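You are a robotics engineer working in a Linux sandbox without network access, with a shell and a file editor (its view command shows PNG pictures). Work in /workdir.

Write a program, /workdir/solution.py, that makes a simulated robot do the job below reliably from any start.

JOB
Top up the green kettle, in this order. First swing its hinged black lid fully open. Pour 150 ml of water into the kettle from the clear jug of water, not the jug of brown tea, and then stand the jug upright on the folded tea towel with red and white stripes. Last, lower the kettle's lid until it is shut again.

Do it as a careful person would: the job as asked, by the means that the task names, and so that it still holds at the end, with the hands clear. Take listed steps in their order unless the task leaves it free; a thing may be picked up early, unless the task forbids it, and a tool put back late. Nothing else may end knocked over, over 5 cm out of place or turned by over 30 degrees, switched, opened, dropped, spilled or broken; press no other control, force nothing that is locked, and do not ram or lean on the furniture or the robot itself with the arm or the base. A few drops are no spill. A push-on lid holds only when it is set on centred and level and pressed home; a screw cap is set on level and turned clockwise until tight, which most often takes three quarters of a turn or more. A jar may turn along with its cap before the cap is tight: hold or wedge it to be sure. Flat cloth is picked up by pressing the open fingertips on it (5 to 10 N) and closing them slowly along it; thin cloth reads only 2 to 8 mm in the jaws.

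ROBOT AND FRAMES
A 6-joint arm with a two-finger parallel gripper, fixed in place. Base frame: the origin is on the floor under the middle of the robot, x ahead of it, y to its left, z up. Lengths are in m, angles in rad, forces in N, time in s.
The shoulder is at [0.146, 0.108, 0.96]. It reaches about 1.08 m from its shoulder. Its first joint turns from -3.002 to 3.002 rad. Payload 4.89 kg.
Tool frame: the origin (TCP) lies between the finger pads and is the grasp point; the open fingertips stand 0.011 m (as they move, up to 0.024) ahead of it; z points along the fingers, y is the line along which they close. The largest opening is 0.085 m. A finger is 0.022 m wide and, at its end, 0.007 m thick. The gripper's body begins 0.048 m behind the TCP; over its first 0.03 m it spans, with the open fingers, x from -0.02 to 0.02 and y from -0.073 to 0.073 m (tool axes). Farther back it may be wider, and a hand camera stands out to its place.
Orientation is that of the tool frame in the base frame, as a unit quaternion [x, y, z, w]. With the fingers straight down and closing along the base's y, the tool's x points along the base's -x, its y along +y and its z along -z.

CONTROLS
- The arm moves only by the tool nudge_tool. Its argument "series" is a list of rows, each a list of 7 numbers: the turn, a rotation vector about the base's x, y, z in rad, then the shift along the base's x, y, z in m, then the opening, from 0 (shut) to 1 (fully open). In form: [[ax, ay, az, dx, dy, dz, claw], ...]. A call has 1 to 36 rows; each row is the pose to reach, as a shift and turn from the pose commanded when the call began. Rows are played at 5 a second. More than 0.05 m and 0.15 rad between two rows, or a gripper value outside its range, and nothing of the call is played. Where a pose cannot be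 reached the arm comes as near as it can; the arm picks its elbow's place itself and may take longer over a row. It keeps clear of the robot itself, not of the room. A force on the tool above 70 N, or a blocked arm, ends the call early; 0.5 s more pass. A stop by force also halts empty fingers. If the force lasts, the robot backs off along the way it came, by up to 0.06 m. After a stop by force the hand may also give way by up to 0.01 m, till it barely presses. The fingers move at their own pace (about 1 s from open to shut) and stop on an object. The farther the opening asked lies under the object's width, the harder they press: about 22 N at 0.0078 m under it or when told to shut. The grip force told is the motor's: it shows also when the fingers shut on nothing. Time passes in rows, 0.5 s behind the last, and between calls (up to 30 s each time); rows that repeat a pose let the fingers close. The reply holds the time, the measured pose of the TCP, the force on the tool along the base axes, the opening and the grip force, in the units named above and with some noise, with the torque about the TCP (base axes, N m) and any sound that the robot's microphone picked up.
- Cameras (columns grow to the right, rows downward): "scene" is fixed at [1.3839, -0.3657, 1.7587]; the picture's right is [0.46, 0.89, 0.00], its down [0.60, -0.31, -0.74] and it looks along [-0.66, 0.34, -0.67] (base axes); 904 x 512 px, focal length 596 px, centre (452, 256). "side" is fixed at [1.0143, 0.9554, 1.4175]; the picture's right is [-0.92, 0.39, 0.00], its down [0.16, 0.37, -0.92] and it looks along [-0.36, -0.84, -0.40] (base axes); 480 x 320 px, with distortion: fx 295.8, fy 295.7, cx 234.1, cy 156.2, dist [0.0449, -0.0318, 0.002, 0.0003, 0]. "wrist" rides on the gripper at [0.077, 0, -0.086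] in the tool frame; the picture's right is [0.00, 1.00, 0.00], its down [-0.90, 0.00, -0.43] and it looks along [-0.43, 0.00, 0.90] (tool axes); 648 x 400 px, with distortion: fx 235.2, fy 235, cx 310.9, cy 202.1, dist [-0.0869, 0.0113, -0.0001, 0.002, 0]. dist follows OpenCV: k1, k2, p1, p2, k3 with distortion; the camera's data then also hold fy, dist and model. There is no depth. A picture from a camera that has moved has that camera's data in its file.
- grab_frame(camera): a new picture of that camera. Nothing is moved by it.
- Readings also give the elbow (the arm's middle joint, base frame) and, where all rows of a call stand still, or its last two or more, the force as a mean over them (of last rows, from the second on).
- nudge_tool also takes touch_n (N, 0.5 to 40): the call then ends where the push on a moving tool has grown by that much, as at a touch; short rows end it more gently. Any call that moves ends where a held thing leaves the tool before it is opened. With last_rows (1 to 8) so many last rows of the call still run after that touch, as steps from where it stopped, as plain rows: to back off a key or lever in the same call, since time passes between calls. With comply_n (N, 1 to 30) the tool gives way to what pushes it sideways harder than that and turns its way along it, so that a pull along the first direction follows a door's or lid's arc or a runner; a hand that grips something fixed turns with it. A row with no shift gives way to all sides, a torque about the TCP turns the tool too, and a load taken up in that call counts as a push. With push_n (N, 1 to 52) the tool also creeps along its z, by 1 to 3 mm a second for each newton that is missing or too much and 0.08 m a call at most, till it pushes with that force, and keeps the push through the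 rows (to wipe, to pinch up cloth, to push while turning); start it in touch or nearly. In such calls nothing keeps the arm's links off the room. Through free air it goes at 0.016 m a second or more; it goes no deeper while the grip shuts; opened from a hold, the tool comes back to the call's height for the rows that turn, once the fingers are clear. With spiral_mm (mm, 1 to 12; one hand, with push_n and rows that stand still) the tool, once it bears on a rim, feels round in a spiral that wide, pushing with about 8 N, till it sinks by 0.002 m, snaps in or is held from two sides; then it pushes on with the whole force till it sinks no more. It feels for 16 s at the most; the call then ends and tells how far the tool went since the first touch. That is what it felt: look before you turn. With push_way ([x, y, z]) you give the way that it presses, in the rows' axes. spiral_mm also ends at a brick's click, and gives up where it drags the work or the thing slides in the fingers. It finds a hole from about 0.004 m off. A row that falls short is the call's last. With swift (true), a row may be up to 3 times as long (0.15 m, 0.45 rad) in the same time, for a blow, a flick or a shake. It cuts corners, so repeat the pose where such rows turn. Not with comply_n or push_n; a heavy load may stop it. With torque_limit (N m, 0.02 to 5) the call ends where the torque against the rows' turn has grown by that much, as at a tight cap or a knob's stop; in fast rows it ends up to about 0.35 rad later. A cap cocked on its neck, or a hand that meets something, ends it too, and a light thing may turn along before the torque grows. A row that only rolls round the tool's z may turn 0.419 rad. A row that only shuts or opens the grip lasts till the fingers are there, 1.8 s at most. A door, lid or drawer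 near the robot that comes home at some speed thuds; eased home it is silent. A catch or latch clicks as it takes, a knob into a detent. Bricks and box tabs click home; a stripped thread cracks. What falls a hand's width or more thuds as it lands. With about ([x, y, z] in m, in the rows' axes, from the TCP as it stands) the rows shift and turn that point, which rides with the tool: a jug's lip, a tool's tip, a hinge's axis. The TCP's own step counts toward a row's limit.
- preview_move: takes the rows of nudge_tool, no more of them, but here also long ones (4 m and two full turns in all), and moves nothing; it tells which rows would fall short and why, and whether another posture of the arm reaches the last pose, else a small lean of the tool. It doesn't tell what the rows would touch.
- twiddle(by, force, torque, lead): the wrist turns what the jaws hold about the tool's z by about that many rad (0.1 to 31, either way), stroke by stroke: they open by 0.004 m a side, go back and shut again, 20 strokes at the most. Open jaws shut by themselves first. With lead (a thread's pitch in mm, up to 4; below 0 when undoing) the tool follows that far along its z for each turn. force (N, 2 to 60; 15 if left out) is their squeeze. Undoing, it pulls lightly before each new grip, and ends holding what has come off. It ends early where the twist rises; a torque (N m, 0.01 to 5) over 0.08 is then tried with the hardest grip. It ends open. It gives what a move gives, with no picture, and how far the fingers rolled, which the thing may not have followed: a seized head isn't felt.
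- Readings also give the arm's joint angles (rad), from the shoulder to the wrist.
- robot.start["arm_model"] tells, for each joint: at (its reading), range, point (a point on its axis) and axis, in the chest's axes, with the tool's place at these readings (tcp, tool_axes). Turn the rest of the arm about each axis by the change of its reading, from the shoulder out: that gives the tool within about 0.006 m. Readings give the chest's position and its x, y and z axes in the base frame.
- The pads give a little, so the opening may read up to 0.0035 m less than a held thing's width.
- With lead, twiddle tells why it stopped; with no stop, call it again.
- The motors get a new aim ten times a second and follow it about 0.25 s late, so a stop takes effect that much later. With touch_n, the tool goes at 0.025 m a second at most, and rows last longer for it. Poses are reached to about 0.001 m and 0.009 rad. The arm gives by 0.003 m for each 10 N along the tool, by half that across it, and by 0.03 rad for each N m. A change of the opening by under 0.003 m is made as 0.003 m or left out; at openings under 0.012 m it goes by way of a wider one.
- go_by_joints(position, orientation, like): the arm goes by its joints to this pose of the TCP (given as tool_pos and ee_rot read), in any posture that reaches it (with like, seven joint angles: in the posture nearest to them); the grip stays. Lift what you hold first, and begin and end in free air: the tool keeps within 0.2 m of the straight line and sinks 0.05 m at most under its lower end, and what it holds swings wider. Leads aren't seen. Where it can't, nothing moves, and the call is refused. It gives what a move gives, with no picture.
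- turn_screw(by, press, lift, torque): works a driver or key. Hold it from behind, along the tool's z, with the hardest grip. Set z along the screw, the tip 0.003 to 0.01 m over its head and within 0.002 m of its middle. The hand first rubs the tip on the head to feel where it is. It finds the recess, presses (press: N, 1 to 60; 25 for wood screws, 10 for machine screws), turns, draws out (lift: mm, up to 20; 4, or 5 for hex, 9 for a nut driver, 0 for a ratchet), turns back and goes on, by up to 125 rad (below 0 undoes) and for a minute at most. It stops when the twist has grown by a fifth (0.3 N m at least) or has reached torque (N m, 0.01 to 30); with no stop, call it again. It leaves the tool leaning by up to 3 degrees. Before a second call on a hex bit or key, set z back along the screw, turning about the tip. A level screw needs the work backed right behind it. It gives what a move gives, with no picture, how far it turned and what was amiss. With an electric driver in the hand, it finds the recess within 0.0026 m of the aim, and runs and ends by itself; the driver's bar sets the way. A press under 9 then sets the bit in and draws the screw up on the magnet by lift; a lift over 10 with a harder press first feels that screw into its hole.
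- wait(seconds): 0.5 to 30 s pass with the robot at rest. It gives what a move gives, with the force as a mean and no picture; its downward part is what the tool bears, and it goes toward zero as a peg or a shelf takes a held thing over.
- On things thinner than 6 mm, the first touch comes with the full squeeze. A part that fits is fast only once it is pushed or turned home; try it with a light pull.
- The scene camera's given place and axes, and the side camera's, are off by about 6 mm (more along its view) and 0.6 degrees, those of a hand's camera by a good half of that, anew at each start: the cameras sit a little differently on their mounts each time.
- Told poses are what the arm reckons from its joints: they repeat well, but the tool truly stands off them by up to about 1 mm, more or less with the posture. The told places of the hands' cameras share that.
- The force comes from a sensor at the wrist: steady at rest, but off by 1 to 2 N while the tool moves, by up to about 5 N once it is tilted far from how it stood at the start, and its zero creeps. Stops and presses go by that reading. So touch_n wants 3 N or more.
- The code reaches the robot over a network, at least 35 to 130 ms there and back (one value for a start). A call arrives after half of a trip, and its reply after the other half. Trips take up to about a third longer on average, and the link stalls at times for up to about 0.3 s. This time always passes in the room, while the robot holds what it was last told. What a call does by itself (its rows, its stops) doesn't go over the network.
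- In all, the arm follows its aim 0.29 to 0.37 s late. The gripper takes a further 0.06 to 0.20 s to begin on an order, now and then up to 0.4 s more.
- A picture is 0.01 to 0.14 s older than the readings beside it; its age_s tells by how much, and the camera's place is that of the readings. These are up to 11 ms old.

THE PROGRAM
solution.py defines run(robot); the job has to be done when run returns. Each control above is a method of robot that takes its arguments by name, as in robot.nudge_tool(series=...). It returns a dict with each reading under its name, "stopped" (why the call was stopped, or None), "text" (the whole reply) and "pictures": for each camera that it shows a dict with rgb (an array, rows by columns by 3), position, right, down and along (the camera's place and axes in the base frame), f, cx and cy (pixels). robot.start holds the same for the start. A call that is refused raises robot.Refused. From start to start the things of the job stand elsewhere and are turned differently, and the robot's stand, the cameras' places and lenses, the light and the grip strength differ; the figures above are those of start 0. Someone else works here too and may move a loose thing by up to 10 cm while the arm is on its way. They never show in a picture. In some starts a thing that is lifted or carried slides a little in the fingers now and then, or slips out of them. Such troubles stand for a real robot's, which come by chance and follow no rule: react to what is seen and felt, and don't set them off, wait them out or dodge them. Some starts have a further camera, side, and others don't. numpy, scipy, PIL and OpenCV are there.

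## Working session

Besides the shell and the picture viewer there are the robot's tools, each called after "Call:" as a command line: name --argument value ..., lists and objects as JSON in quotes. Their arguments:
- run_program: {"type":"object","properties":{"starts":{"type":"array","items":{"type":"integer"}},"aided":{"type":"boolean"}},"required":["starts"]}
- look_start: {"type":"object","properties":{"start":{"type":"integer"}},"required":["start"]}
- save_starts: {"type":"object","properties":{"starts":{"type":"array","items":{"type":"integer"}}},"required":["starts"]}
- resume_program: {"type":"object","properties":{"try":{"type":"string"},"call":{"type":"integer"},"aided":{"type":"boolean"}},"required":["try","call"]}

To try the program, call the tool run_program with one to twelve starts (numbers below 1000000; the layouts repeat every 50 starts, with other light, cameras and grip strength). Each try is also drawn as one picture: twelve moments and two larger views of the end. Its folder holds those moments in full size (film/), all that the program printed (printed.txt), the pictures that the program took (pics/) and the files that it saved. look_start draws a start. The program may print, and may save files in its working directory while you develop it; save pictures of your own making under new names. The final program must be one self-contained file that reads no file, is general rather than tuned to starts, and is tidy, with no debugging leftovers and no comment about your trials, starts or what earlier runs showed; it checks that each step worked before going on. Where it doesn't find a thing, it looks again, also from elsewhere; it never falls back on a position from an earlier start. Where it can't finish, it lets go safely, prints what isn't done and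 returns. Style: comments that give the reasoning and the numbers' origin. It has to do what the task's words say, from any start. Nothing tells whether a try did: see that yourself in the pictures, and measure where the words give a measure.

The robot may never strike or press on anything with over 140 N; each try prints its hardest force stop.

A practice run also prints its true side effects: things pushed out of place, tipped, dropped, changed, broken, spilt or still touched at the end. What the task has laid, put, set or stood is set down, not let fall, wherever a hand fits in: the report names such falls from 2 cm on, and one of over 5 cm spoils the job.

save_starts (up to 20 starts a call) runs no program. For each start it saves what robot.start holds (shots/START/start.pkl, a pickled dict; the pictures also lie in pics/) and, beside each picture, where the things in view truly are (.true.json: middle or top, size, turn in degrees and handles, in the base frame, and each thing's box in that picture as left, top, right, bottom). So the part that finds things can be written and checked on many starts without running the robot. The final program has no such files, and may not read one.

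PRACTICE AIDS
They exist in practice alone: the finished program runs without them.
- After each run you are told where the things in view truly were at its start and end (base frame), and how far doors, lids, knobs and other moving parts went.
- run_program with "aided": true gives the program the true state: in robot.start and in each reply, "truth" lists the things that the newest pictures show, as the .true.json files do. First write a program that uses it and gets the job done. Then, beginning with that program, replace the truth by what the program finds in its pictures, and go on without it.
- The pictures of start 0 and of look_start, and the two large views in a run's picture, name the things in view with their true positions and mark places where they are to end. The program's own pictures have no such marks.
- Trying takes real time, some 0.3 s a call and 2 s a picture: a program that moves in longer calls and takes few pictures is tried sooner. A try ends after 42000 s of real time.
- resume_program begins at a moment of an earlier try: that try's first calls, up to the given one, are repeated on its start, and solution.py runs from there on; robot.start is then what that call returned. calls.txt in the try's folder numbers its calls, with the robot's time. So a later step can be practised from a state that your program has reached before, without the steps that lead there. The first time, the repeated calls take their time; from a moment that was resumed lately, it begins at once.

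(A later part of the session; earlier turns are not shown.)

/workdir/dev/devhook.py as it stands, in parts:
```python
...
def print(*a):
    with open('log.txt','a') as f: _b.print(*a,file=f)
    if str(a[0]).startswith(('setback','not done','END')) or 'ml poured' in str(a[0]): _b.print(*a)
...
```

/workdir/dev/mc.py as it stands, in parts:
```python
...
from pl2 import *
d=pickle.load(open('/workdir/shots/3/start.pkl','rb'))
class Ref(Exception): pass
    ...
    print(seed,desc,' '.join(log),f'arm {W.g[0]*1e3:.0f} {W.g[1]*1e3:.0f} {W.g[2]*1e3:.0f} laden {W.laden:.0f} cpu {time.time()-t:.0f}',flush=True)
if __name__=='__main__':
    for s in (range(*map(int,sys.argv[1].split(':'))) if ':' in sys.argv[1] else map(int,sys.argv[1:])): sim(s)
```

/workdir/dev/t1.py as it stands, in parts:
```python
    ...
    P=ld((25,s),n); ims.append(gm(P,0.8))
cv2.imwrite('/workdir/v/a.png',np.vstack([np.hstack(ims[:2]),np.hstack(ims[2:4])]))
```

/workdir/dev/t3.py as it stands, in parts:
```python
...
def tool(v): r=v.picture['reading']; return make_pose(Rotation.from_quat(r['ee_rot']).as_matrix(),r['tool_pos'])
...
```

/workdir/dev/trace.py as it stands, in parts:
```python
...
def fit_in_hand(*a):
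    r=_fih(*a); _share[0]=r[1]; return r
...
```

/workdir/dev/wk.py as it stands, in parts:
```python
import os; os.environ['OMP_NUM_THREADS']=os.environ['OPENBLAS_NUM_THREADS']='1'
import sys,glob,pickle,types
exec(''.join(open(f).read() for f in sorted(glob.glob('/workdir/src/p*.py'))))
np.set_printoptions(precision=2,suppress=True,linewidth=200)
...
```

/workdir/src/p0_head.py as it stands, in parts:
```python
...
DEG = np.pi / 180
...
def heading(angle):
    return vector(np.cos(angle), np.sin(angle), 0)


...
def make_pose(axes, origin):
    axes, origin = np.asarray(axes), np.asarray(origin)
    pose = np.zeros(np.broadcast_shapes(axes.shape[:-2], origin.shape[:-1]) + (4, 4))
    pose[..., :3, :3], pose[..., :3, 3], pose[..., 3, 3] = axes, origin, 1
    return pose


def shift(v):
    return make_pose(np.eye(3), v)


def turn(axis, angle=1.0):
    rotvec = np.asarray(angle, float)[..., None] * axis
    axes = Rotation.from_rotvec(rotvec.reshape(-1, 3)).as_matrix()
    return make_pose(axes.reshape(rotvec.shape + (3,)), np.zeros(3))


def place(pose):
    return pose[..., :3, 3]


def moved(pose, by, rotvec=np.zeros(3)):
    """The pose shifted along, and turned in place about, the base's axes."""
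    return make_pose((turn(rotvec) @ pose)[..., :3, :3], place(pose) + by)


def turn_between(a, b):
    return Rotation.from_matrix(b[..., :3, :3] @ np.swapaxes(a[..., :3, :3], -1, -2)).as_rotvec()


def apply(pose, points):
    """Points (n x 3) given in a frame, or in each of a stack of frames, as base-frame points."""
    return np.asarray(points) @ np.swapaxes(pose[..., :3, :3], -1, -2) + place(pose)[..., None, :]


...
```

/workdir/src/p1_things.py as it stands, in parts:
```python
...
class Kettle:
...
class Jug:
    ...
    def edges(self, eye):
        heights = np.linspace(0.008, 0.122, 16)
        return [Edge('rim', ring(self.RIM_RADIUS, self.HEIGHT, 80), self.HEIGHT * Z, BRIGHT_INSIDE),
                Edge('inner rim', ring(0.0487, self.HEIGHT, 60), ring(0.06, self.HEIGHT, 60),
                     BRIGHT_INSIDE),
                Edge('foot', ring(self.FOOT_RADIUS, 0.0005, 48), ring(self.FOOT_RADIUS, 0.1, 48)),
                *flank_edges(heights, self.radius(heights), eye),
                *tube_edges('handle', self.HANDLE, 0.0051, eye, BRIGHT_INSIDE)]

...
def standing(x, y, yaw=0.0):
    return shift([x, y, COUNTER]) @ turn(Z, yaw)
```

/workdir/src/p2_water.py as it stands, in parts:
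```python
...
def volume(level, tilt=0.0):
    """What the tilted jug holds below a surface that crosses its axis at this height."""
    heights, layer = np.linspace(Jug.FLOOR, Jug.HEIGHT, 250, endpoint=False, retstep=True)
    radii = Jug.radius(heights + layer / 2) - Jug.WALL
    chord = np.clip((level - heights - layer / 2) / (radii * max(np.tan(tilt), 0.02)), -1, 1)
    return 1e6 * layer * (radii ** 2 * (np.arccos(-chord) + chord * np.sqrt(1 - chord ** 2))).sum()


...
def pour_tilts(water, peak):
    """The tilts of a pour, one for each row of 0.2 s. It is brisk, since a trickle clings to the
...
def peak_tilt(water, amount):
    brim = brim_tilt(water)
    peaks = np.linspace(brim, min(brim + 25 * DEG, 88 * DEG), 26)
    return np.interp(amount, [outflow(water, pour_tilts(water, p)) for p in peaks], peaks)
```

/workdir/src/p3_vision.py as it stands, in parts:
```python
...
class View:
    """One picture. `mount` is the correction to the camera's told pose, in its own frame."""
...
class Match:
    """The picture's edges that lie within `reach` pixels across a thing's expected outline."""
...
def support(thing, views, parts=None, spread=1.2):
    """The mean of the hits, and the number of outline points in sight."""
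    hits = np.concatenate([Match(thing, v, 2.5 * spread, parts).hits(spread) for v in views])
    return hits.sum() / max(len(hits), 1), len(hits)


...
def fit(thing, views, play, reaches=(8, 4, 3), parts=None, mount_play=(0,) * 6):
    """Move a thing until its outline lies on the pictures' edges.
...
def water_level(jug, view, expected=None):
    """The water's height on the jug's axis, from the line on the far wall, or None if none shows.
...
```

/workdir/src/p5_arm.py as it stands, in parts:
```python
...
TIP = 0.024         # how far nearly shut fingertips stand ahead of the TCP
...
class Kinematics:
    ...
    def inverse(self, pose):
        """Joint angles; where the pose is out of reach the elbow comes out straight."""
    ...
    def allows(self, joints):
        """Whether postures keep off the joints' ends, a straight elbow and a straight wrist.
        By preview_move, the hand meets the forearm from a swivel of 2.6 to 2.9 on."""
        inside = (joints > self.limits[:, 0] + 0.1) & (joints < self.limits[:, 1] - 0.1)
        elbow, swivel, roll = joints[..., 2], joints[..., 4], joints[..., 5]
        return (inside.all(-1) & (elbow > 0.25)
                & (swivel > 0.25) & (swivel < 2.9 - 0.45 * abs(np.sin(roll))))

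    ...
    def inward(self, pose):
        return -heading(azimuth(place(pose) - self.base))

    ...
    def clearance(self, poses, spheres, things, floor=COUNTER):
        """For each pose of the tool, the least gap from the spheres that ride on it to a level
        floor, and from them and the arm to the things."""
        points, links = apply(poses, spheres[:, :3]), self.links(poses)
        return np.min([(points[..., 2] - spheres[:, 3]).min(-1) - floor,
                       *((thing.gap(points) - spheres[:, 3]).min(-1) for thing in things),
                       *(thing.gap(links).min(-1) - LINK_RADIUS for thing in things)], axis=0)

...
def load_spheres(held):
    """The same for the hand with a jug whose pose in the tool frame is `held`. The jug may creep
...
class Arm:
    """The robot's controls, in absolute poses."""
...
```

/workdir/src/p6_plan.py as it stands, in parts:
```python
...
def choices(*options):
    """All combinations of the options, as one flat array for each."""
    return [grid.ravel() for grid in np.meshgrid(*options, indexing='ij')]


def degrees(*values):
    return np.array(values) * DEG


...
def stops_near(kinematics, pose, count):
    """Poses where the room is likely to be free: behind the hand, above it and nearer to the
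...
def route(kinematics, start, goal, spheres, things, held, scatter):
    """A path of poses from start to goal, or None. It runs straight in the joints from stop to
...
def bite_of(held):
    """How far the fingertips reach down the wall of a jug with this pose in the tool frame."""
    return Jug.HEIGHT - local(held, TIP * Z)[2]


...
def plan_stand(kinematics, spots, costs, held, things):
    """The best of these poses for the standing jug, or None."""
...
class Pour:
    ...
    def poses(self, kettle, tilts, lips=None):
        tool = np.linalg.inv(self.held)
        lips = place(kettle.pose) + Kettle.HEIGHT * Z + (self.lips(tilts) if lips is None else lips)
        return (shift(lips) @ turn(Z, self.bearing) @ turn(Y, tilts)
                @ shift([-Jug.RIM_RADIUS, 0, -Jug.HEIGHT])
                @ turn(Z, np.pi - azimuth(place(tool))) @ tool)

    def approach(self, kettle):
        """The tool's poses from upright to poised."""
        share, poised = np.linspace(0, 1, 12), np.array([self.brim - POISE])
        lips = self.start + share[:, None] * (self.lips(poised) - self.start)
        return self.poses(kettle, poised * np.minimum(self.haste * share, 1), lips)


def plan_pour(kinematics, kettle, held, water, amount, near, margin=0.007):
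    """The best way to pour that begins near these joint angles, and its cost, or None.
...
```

Call:
run_program --starts '[40,41,42,43,44,45,46,47,48,49]'

```text
start 40: the program ran to its end; ended at 129 s after 86 calls; force stops 0; side effects: water jug is still touched; picture: runs/035_start40/film.png
truly, at the start (base frame, m): kettle lid middle [0.827, -0.352, 1.071], turned to -0.0 degrees (shut 0.0, open 95.0); water jug middle [0.783, 0.058, 0.935], turned -156.0 degrees; kettle middle [0.8, -0.351, 0.967], turned 177.0 degrees; folded tea towel middle [0.839, 0.31, 0.878], turned 162.0 degrees
truly, at the end (base frame, m): kettle lid middle [0.756, -0.349, 1.133], turned to 94.5 degrees (shut 0.0, open 95.0); water jug middle [0.694, -0.501, 1.167], turned -12.0 degrees; kettle middle [0.798, -0.351, 0.967], turned 177.0 degrees; folded tea towel middle [0.839, 0.31, 0.878], turned 162.0 degrees; kettle hundred degree key middle [0.802, -0.554, 0.895], slid to -0.0 (shut 0.0, open 0.003); kettle eighty five degree key middle [0.834, -0.548, 0.895], slid to -0.0 (shut 0.0, open 0.003); kettle forty five degree key middle [0.865, -0.541, 0.895], slid to -0.0 (shut 0.0, open 0.003); vacuum flask cap middle [1.04, -0.58, 1.143], turned -90.0 degrees; kettle base middle [0.825, -0.641, 0.883], turned -168.0 degrees; kitchen roll middle [0.97, -0.405, 0.97], turned -90.0 degrees; mung beans jar middle [0.965, -0.495, 0.938], turned -120.0 degrees; vacuum flask middle [1.04, -0.58, 1.01], turned -90.0 degrees
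truly, parts that move: kettle lid turns from 0 (shut) to 95 (open) degrees: -0 at the start, -0 to 94.5 on the way, 94.5 at the end; kettle hundred degree key slides from 0 (shut) to 3 (open) mm: -0 at the start, -0 to -0 on the way, -0 at the end; kettle eighty five degree key slides from 0 (shut) to 3 (open) mm: -0 at the start, -0 to -0 on the way, -0 at the end; kettle forty five degree key slides from 0 (shut) to 3 (open) mm: -0 at the start, -0 to -0 on the way, -0 at the end
done: opening the kettle's lid
setback: a move was cut short (out of reach)
setback: no clear way was found for the arm
setback: no clear way was found for the arm
setback: no clear way was found for the arm
setback: no clear way was found for the arm
setback: no clear way was found for the arm
setback: no clear way was found for the arm
not done: pouring 150 ml, standing the jug on the towel, shutting the lid, getting the hand clear

start 41: the program ran to its end; ended at 296 s after 231 calls; force stops 0; side effects: none; picture: runs/035_start41/film.png
truly, at the start (base frame, m): kettle lid middle [0.687, -0.248, 1.071], turned to -0.0 degrees (shut 0.0, open 95.0); water jug middle [0.732, 0.0, 0.935], turned -170.0 degrees; kettle middle [0.712, -0.237, 0.967], turned 24.0 degrees; folded tea towel middle [0.69, 0.39, 0.878], turned -115.0 degrees
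truly, at the end (base frame, m): kettle lid middle [0.686, -0.25, 1.071], turned to -0.0 degrees (shut 0.0, open 95.0); water jug middle [0.679, 0.366, 0.952], turned -124.0 degrees; kettle middle [0.709, -0.237, 0.967], turned 29.0 degrees; folded tea towel middle [0.69, 0.39, 0.878], turned -115.0 degrees
truly, parts that move: kettle lid turns from 0 (shut) to 95 (open) degrees: -0 at the start, -0 to 95 on the way, -0 at the end; kettle hundred degree key slides from 0 (shut) to 3 (open) mm: -0 at the start, -0 to -0 on the way, -0 at the end; kettle eighty five degree key slides from 0 (shut) to 3 (open) mm: -0 at the start, -0 to -0 on the way, -0 at the end; kettle forty five degree key slides from 0 (shut) to 3 (open) mm: -0 at the start, -0 to -0 on the way, -0 at the end; peninsula top drawer slides from 0 (shut) to 450 (open) mm: 0 at the start, 0 to 0 on the way, 0 at the end
done: opening the kettle's lid
149 ml poured
done: pouring 150 ml
done: standing the jug on the towel
done: shutting the lid

start 42: the program ran to its end; ended at 215 s after 164 calls; force stops 0; side effects: none; picture: runs/035_start42/film.png
truly, at the start (base frame, m): kettle lid middle [0.703, -0.148, 1.071], turned to -0.0 degrees (shut 0.0, open 95.0); water jug middle [0.762, 0.086, 0.935], turned -157.0 degrees; kettle middle [0.676, -0.153, 0.967], turned -169.0 degrees; folded tea towel middle [0.842, 0.348, 0.878], turned -116.0 degrees
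truly, at the end (base frame, m): kettle lid middle [0.703, -0.148, 1.071], turned to -0.0 degrees (shut 0.0, open 95.0); water jug middle [0.827, 0.326, 0.952], turned -139.0 degrees; kettle middle [0.676, -0.153, 0.967], turned -169.0 degrees; folded tea towel middle [0.842, 0.348, 0.878], turned -116.0 degrees
truly, parts that move: kettle lid turns from 0 (shut) to 95 (open) degrees: -0 at the start, -0 to 95 on the way, -0 at the end; kettle hundred degree key slides from 0 (shut) to 3 (open) mm: -0 at the start, -0 to -0 on the way, -0 at the end; kettle eighty five degree key slides from 0 (shut) to 3 (open) mm: -0 at the start, -0 to -0 on the way, -0 at the end; kettle forty five degree key slides from 0 (shut) to 3 (open) mm: -0 at the start, -0 to -0 on the way, -0 at the end
done: opening the kettle's lid
144 ml poured
done: pouring 150 ml
done: standing the jug on the towel
done: shutting the lid

start 43: the program ran to its end; ended at 223 s after 167 calls; force stops 0; side effects: none; picture: runs/035_start43/film.png
truly, at the start (base frame, m): kettle lid middle [0.727, -0.281, 1.071], turned to -0.0 degrees (shut 0.0, open 95.0); water jug middle [0.815, -0.045, 0.935], turned 165.0 degrees; kettle middle [0.724, -0.308, 0.967], turned -97.0 degrees; folded tea towel middle [0.869, 0.267, 0.878], turned 9.0 degrees
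truly, at the end (base frame, m): kettle lid middle [0.727, -0.282, 1.071], turned to -0.0 degrees (shut 0.0, open 95.0); water jug middle [0.855, 0.25, 0.952], turned -120.0 degrees; kettle middle [0.724, -0.309, 0.967], turned -97.0 degrees; folded tea towel middle [0.87, 0.267, 0.878], turned 9.0 degrees
truly, parts that move: kettle lid turns from 0 (shut) to 95 (open) degrees: -0 at the start, -0 to 95 on the way, -0 at the end; kettle hundred degree key slides from 0 (shut) to 3 (open) mm: -0 at the start, -0 to -0 on the way, -0 at the end; kettle eighty five degree key slides from 0 (shut) to 3 (open) mm: -0 at the start, -0 to -0 on the way, -0 at the end; kettle forty five degree key slides from 0 (shut) to 3 (open) mm: -0 at the start, -0 to -0 on the way, -0 at the end; peninsula top drawer slides from 0 (shut) to 450 (open) mm: 0 at the start, 0 to 0 on the way, 0 at the end
done: opening the kettle's lid
146 ml poured
done: pouring 150 ml
done: standing the jug on the towel
done: shutting the lid

start 44: the program ran to its end; ended at 233 s after 156 calls; force stops 0; side effects: none; picture: runs/035_start44/film.png
truly, at the start (base frame, m): kettle lid middle [0.731, -0.417, 1.071], turned to -0.0 degrees (shut 0.0, open 95.0); water jug middle [0.768, 0.041, 0.935], turned 74.0 degrees; kettle middle [0.727, -0.39, 0.967], turned 99.0 degrees; folded tea towel middle [0.74, 0.318, 0.878], turned 113.0 degrees
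truly, at the end (base frame, m): kettle lid middle [0.731, -0.417, 1.071], turned to -0.0 degrees (shut 0.0, open 95.0); water jug middle [0.725, 0.334, 0.952], turned 132.0 degrees; kettle middle [0.727, -0.391, 0.967], turned 99.0 degrees; folded tea towel middle [0.74, 0.318, 0.878], turned 113.0 degrees
truly, parts that move: kettle lid turns from 0 (shut) to 95 (open) degrees: -0 at the start, -0 to 95 on the way, -0 at the end; kettle hundred degree key slides from 0 (shut) to 3 (open) mm: -0 at the start, -0 to -0 on the way, -0 at the end; kettle eighty five degree key slides from 0 (shut) to 3 (open) mm: -0 at the start, -0 to -0 on the way, -0 at the end; kettle forty five degree key slides from 0 (shut) to 3 (open) mm: -0 at the start, -0 to -0 on the way, -0 at the end
done: opening the kettle's lid
145 ml poured
done: pouring 150 ml
done: standing the jug on the towel
done: shutting the lid

start 45: the program ran to its end; ended at 221 s after 154 calls; force stops 0; side effects: none; picture: runs/035_start45/film.png
truly, at the start (base frame, m): kettle lid middle [0.735, -0.408, 1.071], turned to -0.0 degrees (shut 0.0, open 95.0); water jug middle [0.783, -0.012, 0.935], turned 108.0 degrees; kettle middle [0.73, -0.435, 0.967], turned -101.0 degrees; folded tea towel middle [0.749, 0.365, 0.878], turned -4.0 degrees
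truly, at the end (base frame, m): kettle lid middle [0.736, -0.408, 1.071], turned to 0.0 degrees (shut 0.0, open 95.0); water jug middle [0.734, 0.37, 0.952], turned 170.0 degrees; kettle middle [0.73, -0.435, 0.967], turned -101.0 degrees; folded tea towel middle [0.749, 0.365, 0.878], turned -4.0 degrees
truly, parts that move: kettle lid turns from 0 (shut) to 95 (open) degrees: -0 at the start, -0 to 95 on the way, 0 at the end; kettle hundred degree key slides from 0 (shut) to 3 (open) mm: -0 at the start, -0 to -0 on the way, -0 at the end; kettle eighty five degree key slides from 0 (shut) to 3 (open) mm: -0 at the start, -0 to -0 on the way, -0 at the end; kettle forty five degree key slides from 0 (shut) to 3 (open) mm: -0 at the start, -0 to -0 on the way, -0 at the end; peninsula top drawer slides from 0 (shut) to 450 (open) mm: 0 at the start, 0 to 0 on the way, 0 at the end
done: opening the kettle's lid
143 ml poured
done: pouring 150 ml
done: standing the jug on the towel
done: shutting the lid

start 46: the program ran to its end; ended at 281 s after 218 calls; force stops 0; side effects: none; picture: runs/035_start46/film.png
truly, at the start (base frame, m): kettle lid middle [0.74, -0.162, 1.071], turned to -0.0 degrees (shut 0.0, open 95.0); water jug middle [0.734, 0.054, 0.935], turned 84.0 degrees; kettle middle [0.767, -0.159, 0.967], turned 7.0 degrees; folded tea towel middle [0.729, 0.37, 0.878], turned -34.0 degrees
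truly, at the end (base frame, m): kettle lid middle [0.74, -0.162, 1.071], turned to -0.0 degrees (shut 0.0, open 95.0); water jug middle [0.712, 0.371, 0.952], turned -177.0 degrees; kettle middle [0.767, -0.158, 0.967], turned 9.0 degrees; folded tea towel middle [0.729, 0.37, 0.878], turned -34.0 degrees
truly, parts that move: kettle lid turns from 0 (shut) to 95 (open) degrees: -0 at the start, -0 to 95 on the way, -0 at the end; kettle hundred degree key slides from 0 (shut) to 3 (open) mm: -0 at the start, -0 to -0 on the way, -0 at the end; kettle eighty five degree key slides from 0 (shut) to 3 (open) mm: -0 at the start, -0 to -0 on the way, -0 at the end; kettle forty five degree key slides from 0 (shut) to 3 (open) mm: -0 at the start, -0 to -0 on the way, -0 at the end; peninsula top drawer slides from 0 (shut) to 450 (open) mm: 0 at the start, 0 to 0 on the way, 0 at the end
done: opening the kettle's lid
146 ml poured
done: pouring 150 ml
done: standing the jug on the towel
done: shutting the lid

start 47: the program ran to its end; ended at 228 s after 171 calls; force stops 0; side effects: none; picture: runs/035_start47/film.png
truly, at the start (base frame, m): kettle lid middle [0.659, -0.3, 1.071], turned to -0.0 degrees (shut 0.0, open 95.0); water jug middle [0.669, 0.03, 0.935], turned -75.0 degrees; kettle middle [0.678, -0.281, 0.967], turned 44.0 degrees; folded tea towel middle [0.726, 0.368, 0.878], turned -131.0 degrees
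truly, at the end (base frame, m): kettle lid middle [0.661, -0.298, 1.071], turned to -0.0 degrees (shut 0.0, open 95.0); water jug middle [0.717, 0.35, 0.952], turned -130.0 degrees; kettle middle [0.68, -0.279, 0.967], turned 45.0 degrees; folded tea towel middle [0.726, 0.368, 0.878], turned -131.0 degrees
truly, parts that move: kettle lid turns from 0 (shut) to 95 (open) degrees: -0 at the start, -0 to 95 on the way, -0 at the end; kettle hundred degree key slides from 0 (shut) to 3 (open) mm: -0 at the start, -0 to -0 on the way, -0 at the end; kettle eighty five degree key slides from 0 (shut) to 3 (open) mm: -0 at the start, -0 to -0 on the way, -0 at the end; kettle forty five degree key slides from 0 (shut) to 3 (open) mm: -0 at the start, -0 to -0 on the way, -0 at the end; peninsula top drawer slides from 0 (shut) to 450 (open) mm: 0 at the start, 0 to 0 on the way, 0 at the end
done: opening the kettle's lid
155 ml poured
done: pouring 150 ml
done: standing the jug on the towel
done: shutting the lid

start 48: the program ran to its end; ended at 221 s after 169 calls; force stops 0; side effects: none; picture: runs/035_start48/film.png
truly, at the start (base frame, m): kettle lid middle [0.79, -0.272, 1.071], turned to -0.0 degrees (shut 0.0, open 95.0); water jug middle [0.782, 0.055, 0.935], turned -153.0 degrees; kettle middle [0.799, -0.247, 0.967], turned 69.0 degrees; folded tea towel middle [0.917, 0.293, 0.878], turned 91.0 degrees
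truly, at the end (base frame, m): kettle lid middle [0.789, -0.272, 1.071], turned to -0.0 degrees (shut 0.0, open 95.0); water jug middle [0.911, 0.312, 0.952], turned 100.0 degrees; kettle middle [0.799, -0.247, 0.967], turned 70.0 degrees; folded tea towel middle [0.917, 0.293, 0.878], turned 91.0 degrees
truly, parts that move: kettle lid turns from 0 (shut) to 95 (open) degrees: -0 at the start, -0 to 95 on the way, -0 at the end; kettle hundred degree key slides from 0 (shut) to 3 (open) mm: -0 at the start, -0 to -0 on the way, -0 at the end; kettle eighty five degree key slides from 0 (shut) to 3 (open) mm: -0 at the start, -0 to -0 on the way, -0 at the end; kettle forty five degree key slides from 0 (shut) to 3 (open) mm: -0 at the start, -0 to -0 on the way, -0 at the end
done: opening the kettle's lid
144 ml poured
done: pouring 150 ml
done: standing the jug on the towel
done: shutting the lid

start 49: the program ran to its end; ended at 212 s after 162 calls; force stops 0; side effects: none; picture: runs/035_start49/film.png
truly, at the start (base frame, m): kettle lid middle [0.796, -0.315, 1.071], turned to -0.0 degrees (shut 0.0, open 95.0); water jug middle [0.854, 0.006, 0.935], turned -65.0 degrees; kettle middle [0.803, -0.289, 0.967], turned 74.0 degrees; folded tea towel middle [0.844, 0.327, 0.878], turned -40.0 degrees
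truly, at the end (base frame, m): kettle lid middle [0.795, -0.314, 1.071], turned to 0.0 degrees (shut 0.0, open 95.0); water jug middle [0.838, 0.307, 0.952], turned -111.0 degrees; kettle middle [0.803, -0.288, 0.967], turned 73.0 degrees; folded tea towel middle [0.844, 0.327, 0.878], turned -40.0 degrees
truly, parts that move: kettle lid turns from 0 (shut) to 95 (open) degrees: -0 at the start, -0 to 95 on the way, 0 at the end; kettle eighty five degree key slides from 0 (shut) to 3 (open) mm: -0 at the start, -0 to -0 on the way, -0 at the end; kettle forty five degree key slides from 0 (shut) to 3 (open) mm: -0 at the start, -0 to -0 on the way, -0 at the end; kettle hundred degree key slides from 0 (shut) to 3 (open) mm: -0 at the start, -0 to -0 on the way, -0 at the end
done: opening the kettle's lid
143 ml poured
done: pouring 150 ml
done: standing the jug on the towel
done: shutting the lid
```

View /workdir/runs/035_start40/film.png

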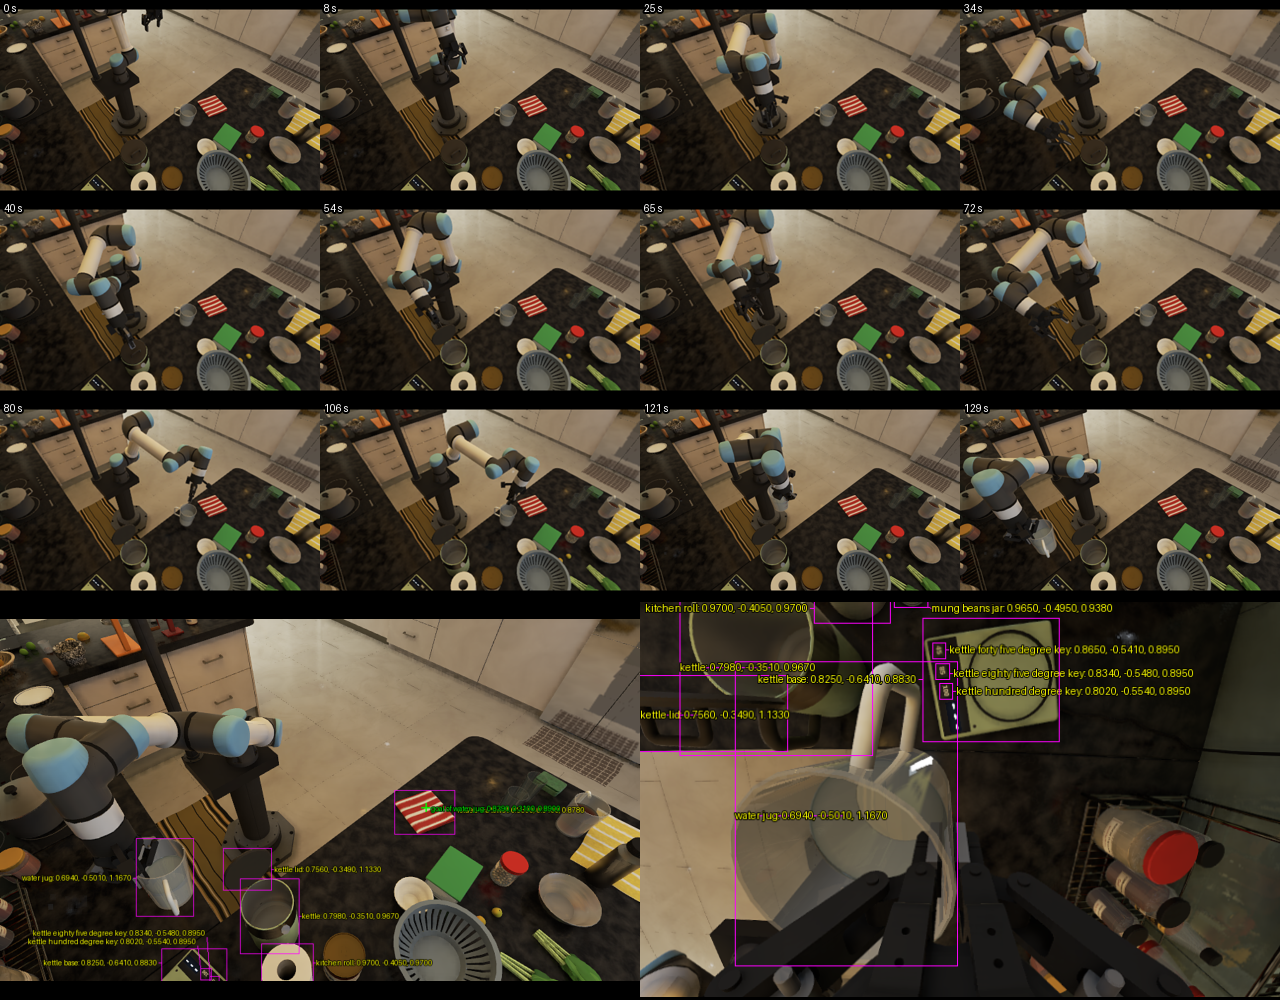

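```bash
cd /workdir; cp solution.py solution_035.py; cp -r src src_bak_035; tail -22 runs/035_start40/calls.txt; ls runs/035_start40/pics | grep png | tail -12
```

```text
65 77.1 s grab_frame
66 80.4 s nudge_tool
67 81.4 s wait
68 81.5 s grab_frame
69 99.3 s nudge_tool
70 105.5 s nudge_tool
71 106.6 s wait
72 106.6 s grab_frame
73 110.9 s nudge_tool
74 111.9 s wait
75 112.0 s grab_frame
76 113.5 s nudge_tool
77 113.5 s grab_frame
78 116.6 s nudge_tool
79 121.2 s nudge_tool
80 121.2 s grab_frame
81 121.4 s grab_frame
82 121.5 s grab_frame
83 126.5 s nudge_tool
84 126.6 s grab_frame
85 128.1 s nudge_tool
86 129.1 s nudge_tool
070_wrist.png
071_scene.png
072_side.png
075_wrist.png
079_wrist.png
085_wrist.png
089_wrist.png
091_wrist.png
095_wrist.png
096_scene.png
097_side.png
099_wrist.png
```

```bash
cd /workdir && cat > solution.py <<'E'
def run(robot):
    print(robot.start['text'])
E
```

```text
(no output)
```

Call:
resume_program --try "035_start40" --call 83

```text
start 40: the program ran to its end; ended at 127 s after 0 calls; force stops 0; side effects: water jug is still touched; picture: runs/036_start40/film.png
truly, at the start (base frame, m): kettle lid middle [0.827, -0.352, 1.071], turned to -0.0 degrees (shut 0.0, open 95.0); water jug middle [0.783, 0.058, 0.935], turned -156.0 degrees; kettle middle [0.8, -0.351, 0.967], turned 177.0 degrees; folded tea towel middle [0.839, 0.31, 0.878], turned 162.0 degrees
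truly, at the end (base frame, m): kettle lid middle [0.756, -0.349, 1.133], turned to 94.5 degrees (shut 0.0, open 95.0); water jug middle [0.681, -0.506, 1.164], turned -14.0 degrees; kettle middle [0.798, -0.351, 0.967], turned 177.0 degrees; folded tea towel middle [0.839, 0.31, 0.878], turned 162.0 degrees; kettle hundred degree key middle [0.802, -0.554, 0.895], slid to -0.0 (shut 0.0, open 0.003); kettle eighty five degree key middle [0.834, -0.548, 0.895], slid to -0.0 (shut 0.0, open 0.003); kettle forty five degree key middle [0.865, -0.541, 0.895], slid to -0.0 (shut 0.0, open 0.003); kettle base middle [0.825, -0.641, 0.883], turned -168.0 degrees; vacuum flask cap middle [1.04, -0.58, 1.143], turned -90.0 degrees; mung beans jar middle [0.965, -0.495, 0.938], turned -120.0 degrees; kitchen roll middle [0.97, -0.405, 0.97], turned -90.0 degrees; vacuum flask middle [1.04, -0.58, 1.01], turned -90.0 degrees
truly, parts that move: kettle lid turns from 0 (shut) to 95 (open) degrees: -0 at the start, -0 to 94.5 on the way, 94.5 at the end; kettle hundred degree key slides from 0 (shut) to 3 (open) mm: -0 at the start, -0 to -0 on the way, -0 at the end; kettle eighty five degree key slides from 0 (shut) to 3 (open) mm: -0 at the start, -0 to -0 on the way, -0 at the end; kettle forty five degree key slides from 0 (shut) to 3 (open) mm: -0 at the start, -0 to -0 on the way, -0 at the end
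time: 126.5
tool_pos: [0.6521, -0.5479, 1.2015]
ee_rot: [0.99, 0.001, 0.138, -0.029]
contact_force: [-0.9, -0.4, -6.0]
ft_torque: [-0.16, -0.13, 0.02]
grip_width: 0.0065
finger_force: 35.4
joint angles: [-0.993, 0.791, 0.0, 0.347, 1.244, 1.307, 2.161]
elbow: [0.231, -0.249, 1.2587]
joints allow a turn about the tool's z of: [0.873, -5.061]
chest position: [0.0001, -0.0001, 0.96]
chest axes: [[1.0, 0.0, -0.0001], [0.0, 1.0, 0.0001], [0.0001, -0.0001, 1.0]]
```

Call:
resume_program --try "035_start40" --call 85

```text
start 40: the program ran to its end; ended at 129 s after 0 calls; force stops 0; side effects: water jug is still touched; picture: runs/037_start40/film.png
truly, at the start (base frame, m): kettle lid middle [0.827, -0.352, 1.071], turned to -0.0 degrees (shut 0.0, open 95.0); water jug middle [0.783, 0.058, 0.935], turned -156.0 degrees; kettle middle [0.8, -0.351, 0.967], turned 177.0 degrees; folded tea towel middle [0.839, 0.31, 0.878], turned 162.0 degrees
truly, at the end (base frame, m): kettle lid middle [0.756, -0.349, 1.133], turned to 94.5 degrees (shut 0.0, open 95.0); water jug middle [0.687, -0.504, 1.17], turned -17.0 degrees; kettle middle [0.798, -0.351, 0.967], turned 177.0 degrees; folded tea towel middle [0.839, 0.31, 0.878], turned 162.0 degrees; kettle hundred degree key middle [0.802, -0.554, 0.895], slid to -0.0 (shut 0.0, open 0.003); kettle eighty five degree key middle [0.834, -0.548, 0.895], slid to -0.0 (shut 0.0, open 0.003); kettle forty five degree key middle [0.865, -0.541, 0.895], slid to -0.0 (shut 0.0, open 0.003); kettle base middle [0.825, -0.641, 0.883], turned -168.0 degrees; vacuum flask cap middle [1.04, -0.58, 1.143], turned -90.0 degrees; kitchen roll middle [0.97, -0.405, 0.97], turned -90.0 degrees; mung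 beans jar middle [0.965, -0.495, 0.938], turned -120.0 degrees; vacuum flask middle [1.04, -0.58, 1.01], turned -90.0 degrees
truly, parts that move: kettle lid turns from 0 (shut) to 95 (open) degrees: -0 at the start, -0 to 94.5 on the way, 94.5 at the end; kettle hundred degree key slides from 0 (shut) to 3 (open) mm: -0 at the start, -0 to -0 on the way, -0 at the end; kettle eighty five degree key slides from 0 (shut) to 3 (open) mm: -0 at the start, -0 to -0 on the way, -0 at the end; kettle forty five degree key slides from 0 (shut) to 3 (open) mm: -0 at the start, -0 to -0 on the way, -0 at the end
time: 128.7
tool_pos: [0.6685, -0.5394, 1.2125]
ee_rot: [0.996, 0.01, 0.083, 0.027]
contact_force: [-0.4, -0.6, -5.6]
ft_torque: [-0.1, -0.09, -0.02]
grip_width: 0.0075
finger_force: 35.4
joint angles: [-0.922, 0.939, 0.0, 0.019, 1.101, 1.47, 2.208]
elbow: [0.273, -0.269, 1.2107]
out of reach, approached as far as the arm can: row 3 (row 3: joint 3 at its end (1 is at the shoulder); short by 0.004 m and 0.017 rad)
joints allow a turn about the tool's z of: [0.698, -5.236]
chest position: [0.0001, -0.0001, 0.96]
chest axes: [[1.0, 0.0, -0.0002], [0.0, 1.0, 0.0001], [0.0002, -0.0001, 1.0]]
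```

Call:
resume_program --try "035_start40" --call 86

```text
start 40: the program ran to its end; ended at 130 s after 0 calls; force stops 0; side effects: water jug is still touched; picture: runs/038_start40/film.png
truly, at the start (base frame, m): kettle lid middle [0.827, -0.352, 1.071], turned to -0.0 degrees (shut 0.0, open 95.0); water jug middle [0.783, 0.058, 0.935], turned -156.0 degrees; kettle middle [0.8, -0.351, 0.967], turned 177.0 degrees; folded tea towel middle [0.839, 0.31, 0.878], turned 162.0 degrees
truly, at the end (base frame, m): kettle lid middle [0.756, -0.349, 1.133], turned to 94.5 degrees (shut 0.0, open 95.0); water jug middle [0.694, -0.501, 1.167], turned -12.0 degrees; kettle middle [0.798, -0.351, 0.967], turned 177.0 degrees; folded tea towel middle [0.839, 0.31, 0.878], turned 162.0 degrees; kettle hundred degree key middle [0.802, -0.554, 0.895], slid to -0.0 (shut 0.0, open 0.003); kettle eighty five degree key middle [0.834, -0.548, 0.895], slid to -0.0 (shut 0.0, open 0.003); kettle forty five degree key middle [0.865, -0.541, 0.895], slid to -0.0 (shut 0.0, open 0.003); vacuum flask cap middle [1.04, -0.58, 1.143], turned -90.0 degrees; kettle base middle [0.825, -0.641, 0.883], turned -168.0 degrees; kitchen roll middle [0.97, -0.405, 0.97], turned -90.0 degrees; mung beans jar middle [0.965, -0.495, 0.938], turned -120.0 degrees; vacuum flask middle [1.04, -0.58, 1.01], turned -90.0 degrees
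truly, parts that move: kettle lid turns from 0 (shut) to 95 (open) degrees: -0 at the start, -0 to 94.5 on the way, 94.5 at the end; kettle hundred degree key slides from 0 (shut) to 3 (open) mm: -0 at the start, -0 to -0 on the way, -0 at the end; kettle eighty five degree key slides from 0 (shut) to 3 (open) mm: -0 at the start, -0 to -0 on the way, -0 at the end; kettle forty five degree key slides from 0 (shut) to 3 (open) mm: -0 at the start, -0 to -0 on the way, -0 at the end
time: 129.9
tool_pos: [0.6708, -0.5368, 1.213]
ee_rot: [0.997, 0.011, 0.073, 0.039]
contact_force: [-0.7, -0.1, -5.7]
ft_torque: [-0.2, -0.09, -0.01]
grip_width: 0.0065
finger_force: 35.4
joint angles: [-0.908, 0.939, 0.0, 0.021, 1.11, 1.501, 2.217]
elbow: [0.277, -0.266, 1.2107]
out of reach, approached as far as the arm can: row 2 (row 2: joint 3 at its end (1 is at the shoulder); short by 0.01 m and 0.07 rad)
joints allow a turn about the tool's z of: [0.698, -5.236]
chest position: [0.0001, -0.0001, 0.96]
chest axes: [[1.0, 0.0, -0.0001], [0.0, 1.0, 0.0001], [0.0001, -0.0001, 1.0]]
```

```bash
cd /workdir && cp solution_035.py solution.py
```

```text
(no output)
```

```bash
cd /workdir && cat > dev/s40.py <<'E'
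import os; os.environ['OMP_NUM_THREADS']='1'
import glob,pickle,json,types,time
exec(''.join(open(f).read() for f in sorted(glob.glob('/workdir/src/p*.py'))))
np.set_printoptions(precision=3,suppress=True,linewidth=200)
d=pickle.load(open('/workdir/shots/3/start.pkl','rb')); arm=Arm(types.SimpleNamespace(start=d)); K=arm.kinematics
P=lambda p,q: make_pose(Rotation.from_quat(q).as_matrix(),p)
def tj(x,y,a,z): return shift(np.array([x,y,z])-.0207*heading(a*DEG))@turn(Z,a*DEG)
t83=P([0.6521,-0.5479,1.2015],[0.99,0.001,0.138,-0.029]); t86=P([0.6708,-0.5368,1.213],[0.997,0.011,0.073,0.039])
k=Kettle(standing(.825,-.352,177*DEG),94.5*DEG); j0=tj(.783,.058,-156,.87)
held=np.linalg.inv(t83)@tj(.681,-.506,-14,1.164-.065)
if __name__=='__main__':
    print(K.inverse(t83),K.inverse(t86),bite_of(held))
    def V(f,o):
        p=json.load(open(f[:-3]+'json')); p['rgb']=cv2.imread(f)[...,::-1]; return View(p,o)
    h=None
    for n in (91,95,99):
        v=V(f'/workdir/runs/035_start40/pics/{n:03d}_wrist.png',.006); tool=v.told@np.linalg.inv(arm.camera)
        if h is None: h=h0=np.linalg.inv(tool)@j0; q0=K.inverse(tool)
        j,sh=fit_in_hand(Jug(tool@h),v,place(tool@shift(TIP/2*Z))); h=np.linalg.inv(tool)@j.pose
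        if n==91:
            w=volume(water_level(j,v)); plan=plan_pour(K,k,h,w,148,q0)[0]; print(w,plan.bearing/DEG,plan.start,plan.short,plan.haste)
        print(n,sh,bite_of(h),turn_between(h0,h)/DEG,K.inverse(replace(plan,held=h).approach(k))[:,2],K.inverse(replace(plan,held=h).poses(k,pour_tilts(w,peak_tilt(w,148))))[:12:2,2])
    yaw,nearer=choices(degrees(0,15,-15,30,-30),[0,.01,.02]); spots=moved(j0@turn(Z,yaw),nearer[:,None]*K.inward(j0))
    st=plan_stand(K,spots,5*abs(yaw)+100*nearer,held,[k]); goal=st.lift[-1]@np.linalg.inv(held); sp=load_spheres(held)
    for t in (t83,t86):
        for sc in (0,40):
            t0=time.time(); r=route(K,t,goal,sp,[k],held,sc); print(sc,None if r is None else len(r),time.time()-t0)
    print(K.clearance(np.array([t86,goal]),sp,[k]),K.allows(K.inverse(stops_near(K,t86,0))))
E
python dev/s40.py
```

```text
[-0.993  0.794  0.34   1.239  1.307  2.16 ] [-0.907  0.948  0.     1.099  1.502  2.217] 0.050545506637092785
381.64944172299516 [95.] [0.    0.2   0.165] [0.    0.025 0.06 ] 1.6
91 0.7801785559939366 0.040570754234881115 [ 1.911 -0.119  0.558] [0.466 0.48  0.506 0.541 0.583 0.63  0.68  0.723 0.707 0.688 0.667 0.643] [0.643 0.772 0.92  1.032 1.103 1.114]
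95 0.7859334373641265 0.04534299724957622 [ 0.113  3.033 -0.117] [0.274 0.296 0.335 0.385 0.442 0.502 0.564 0.616 0.598 0.576 0.551 0.522] [0.522 0.676 0.844 0.969 1.049 1.062]
99 0.5638414605090634 0.04095950343451932 [ 0.005 10.788 -0.658] [0.    0.    0.    0.    0.    0.    0.141 0.301 0.269 0.226 0.165 0.024] [0.024 0.439 0.68  0.839 0.937 0.953]
0 114 0.041747093200683594
40 115 0.12439894676208496
0 None 0.02256321907043457
40 None 0.0797417163848877
[0.07  0.134] [False False False  True False  True  True False  True]
```

```bash
cd /workdir && cat > dev/s40b.py <<'E'
from s40 import *
D='/workdir/runs/035_start40/pics/'
def V(n,o,m=np.zeros(6)):
    f=D+f'{n:03d}_wrist.png'; p=json.load(open(f[:-3]+'json')); p['rgb']=cv2.imread(f)[...,::-1]; return View(p,o,m)
pre=[V(n,o) for n,o in zip((75,79,85,89),(.085,.085,.036,.036))]
J0=fit(Jug(j0),pre,[.001,.001,.0005,0,0,.02,0],(12,8,4,3),mount_play=np.repeat([.005,.006],3)); m=pre[0].mount
h=None; ims=[]
for n in (91,95,99):
    v=V(n,.006,m); tool=v.told@np.linalg.inv(arm.camera)
    if h is None: h=h0=np.linalg.inv(tool)@J0.pose
    prev=Jug(tool@h); f0=fit(prev,[v],[.003]*3+[.03]*3+[0],(7,4,3),('rim','flank','foot','inner rim'))
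    j,sh=fit_in_hand(prev,v,place(tool@shift(TIP/2*Z))); h=np.linalg.inv(tool)@j.pose
    print(n,'prev',support(prev,[v],('rim','flank','foot')),'prevfit',support(f0,[v],('rim','flank','foot'))[0],'chosen',sh,bite_of(h),turn_between(h0,h)/DEG,'middle',apply(j.pose,[[.0207,0,.065]]))
    im=cv2.resize(np.clip(v.rgb[...,::-1]*230,0,255).astype(np.uint8),None,fx=2,fy=2); raw=im.copy()
    for t,c in ((prev,(0,255,0)),(j,(0,0,255))):
        for p in Match(t,v,1,('rim','flank','foot','handle')).pixels: cv2.circle(im,(int(2*p[0]+1),int(2*p[1]+1)),2,c,-1)
    ims.append(np.vstack([raw[80:720,120:720],im[80:720,120:720]]))
cv2.imwrite('/workdir/v/a.png',np.hstack(ims))
E
python dev/s40b.py
```

```text
91 prev (np.float64(0.4251874213734022), 77) prevfit 0.876629086517252 chosen 0.876629086517252 0.05062635346817246 [ 0.342 -0.15   0.109] middle [[0.782 0.06  0.935]]
95 prev (np.float64(0.35218632418138385), 65) prevfit 0.5163031460854051 chosen 0.7830633245426789 0.051561036738751356 [ 0.172  3.204 -0.154] middle [[ 0.655 -0.158  1.174]]
99 prev (np.float64(0.31632152112000633), 70) prevfit 0.35239399849210457 chosen 0.5793437112295405 0.04723705962690368 [-0.015 10.965 -0.713] middle [[ 0.68  -0.508  1.164]]
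```

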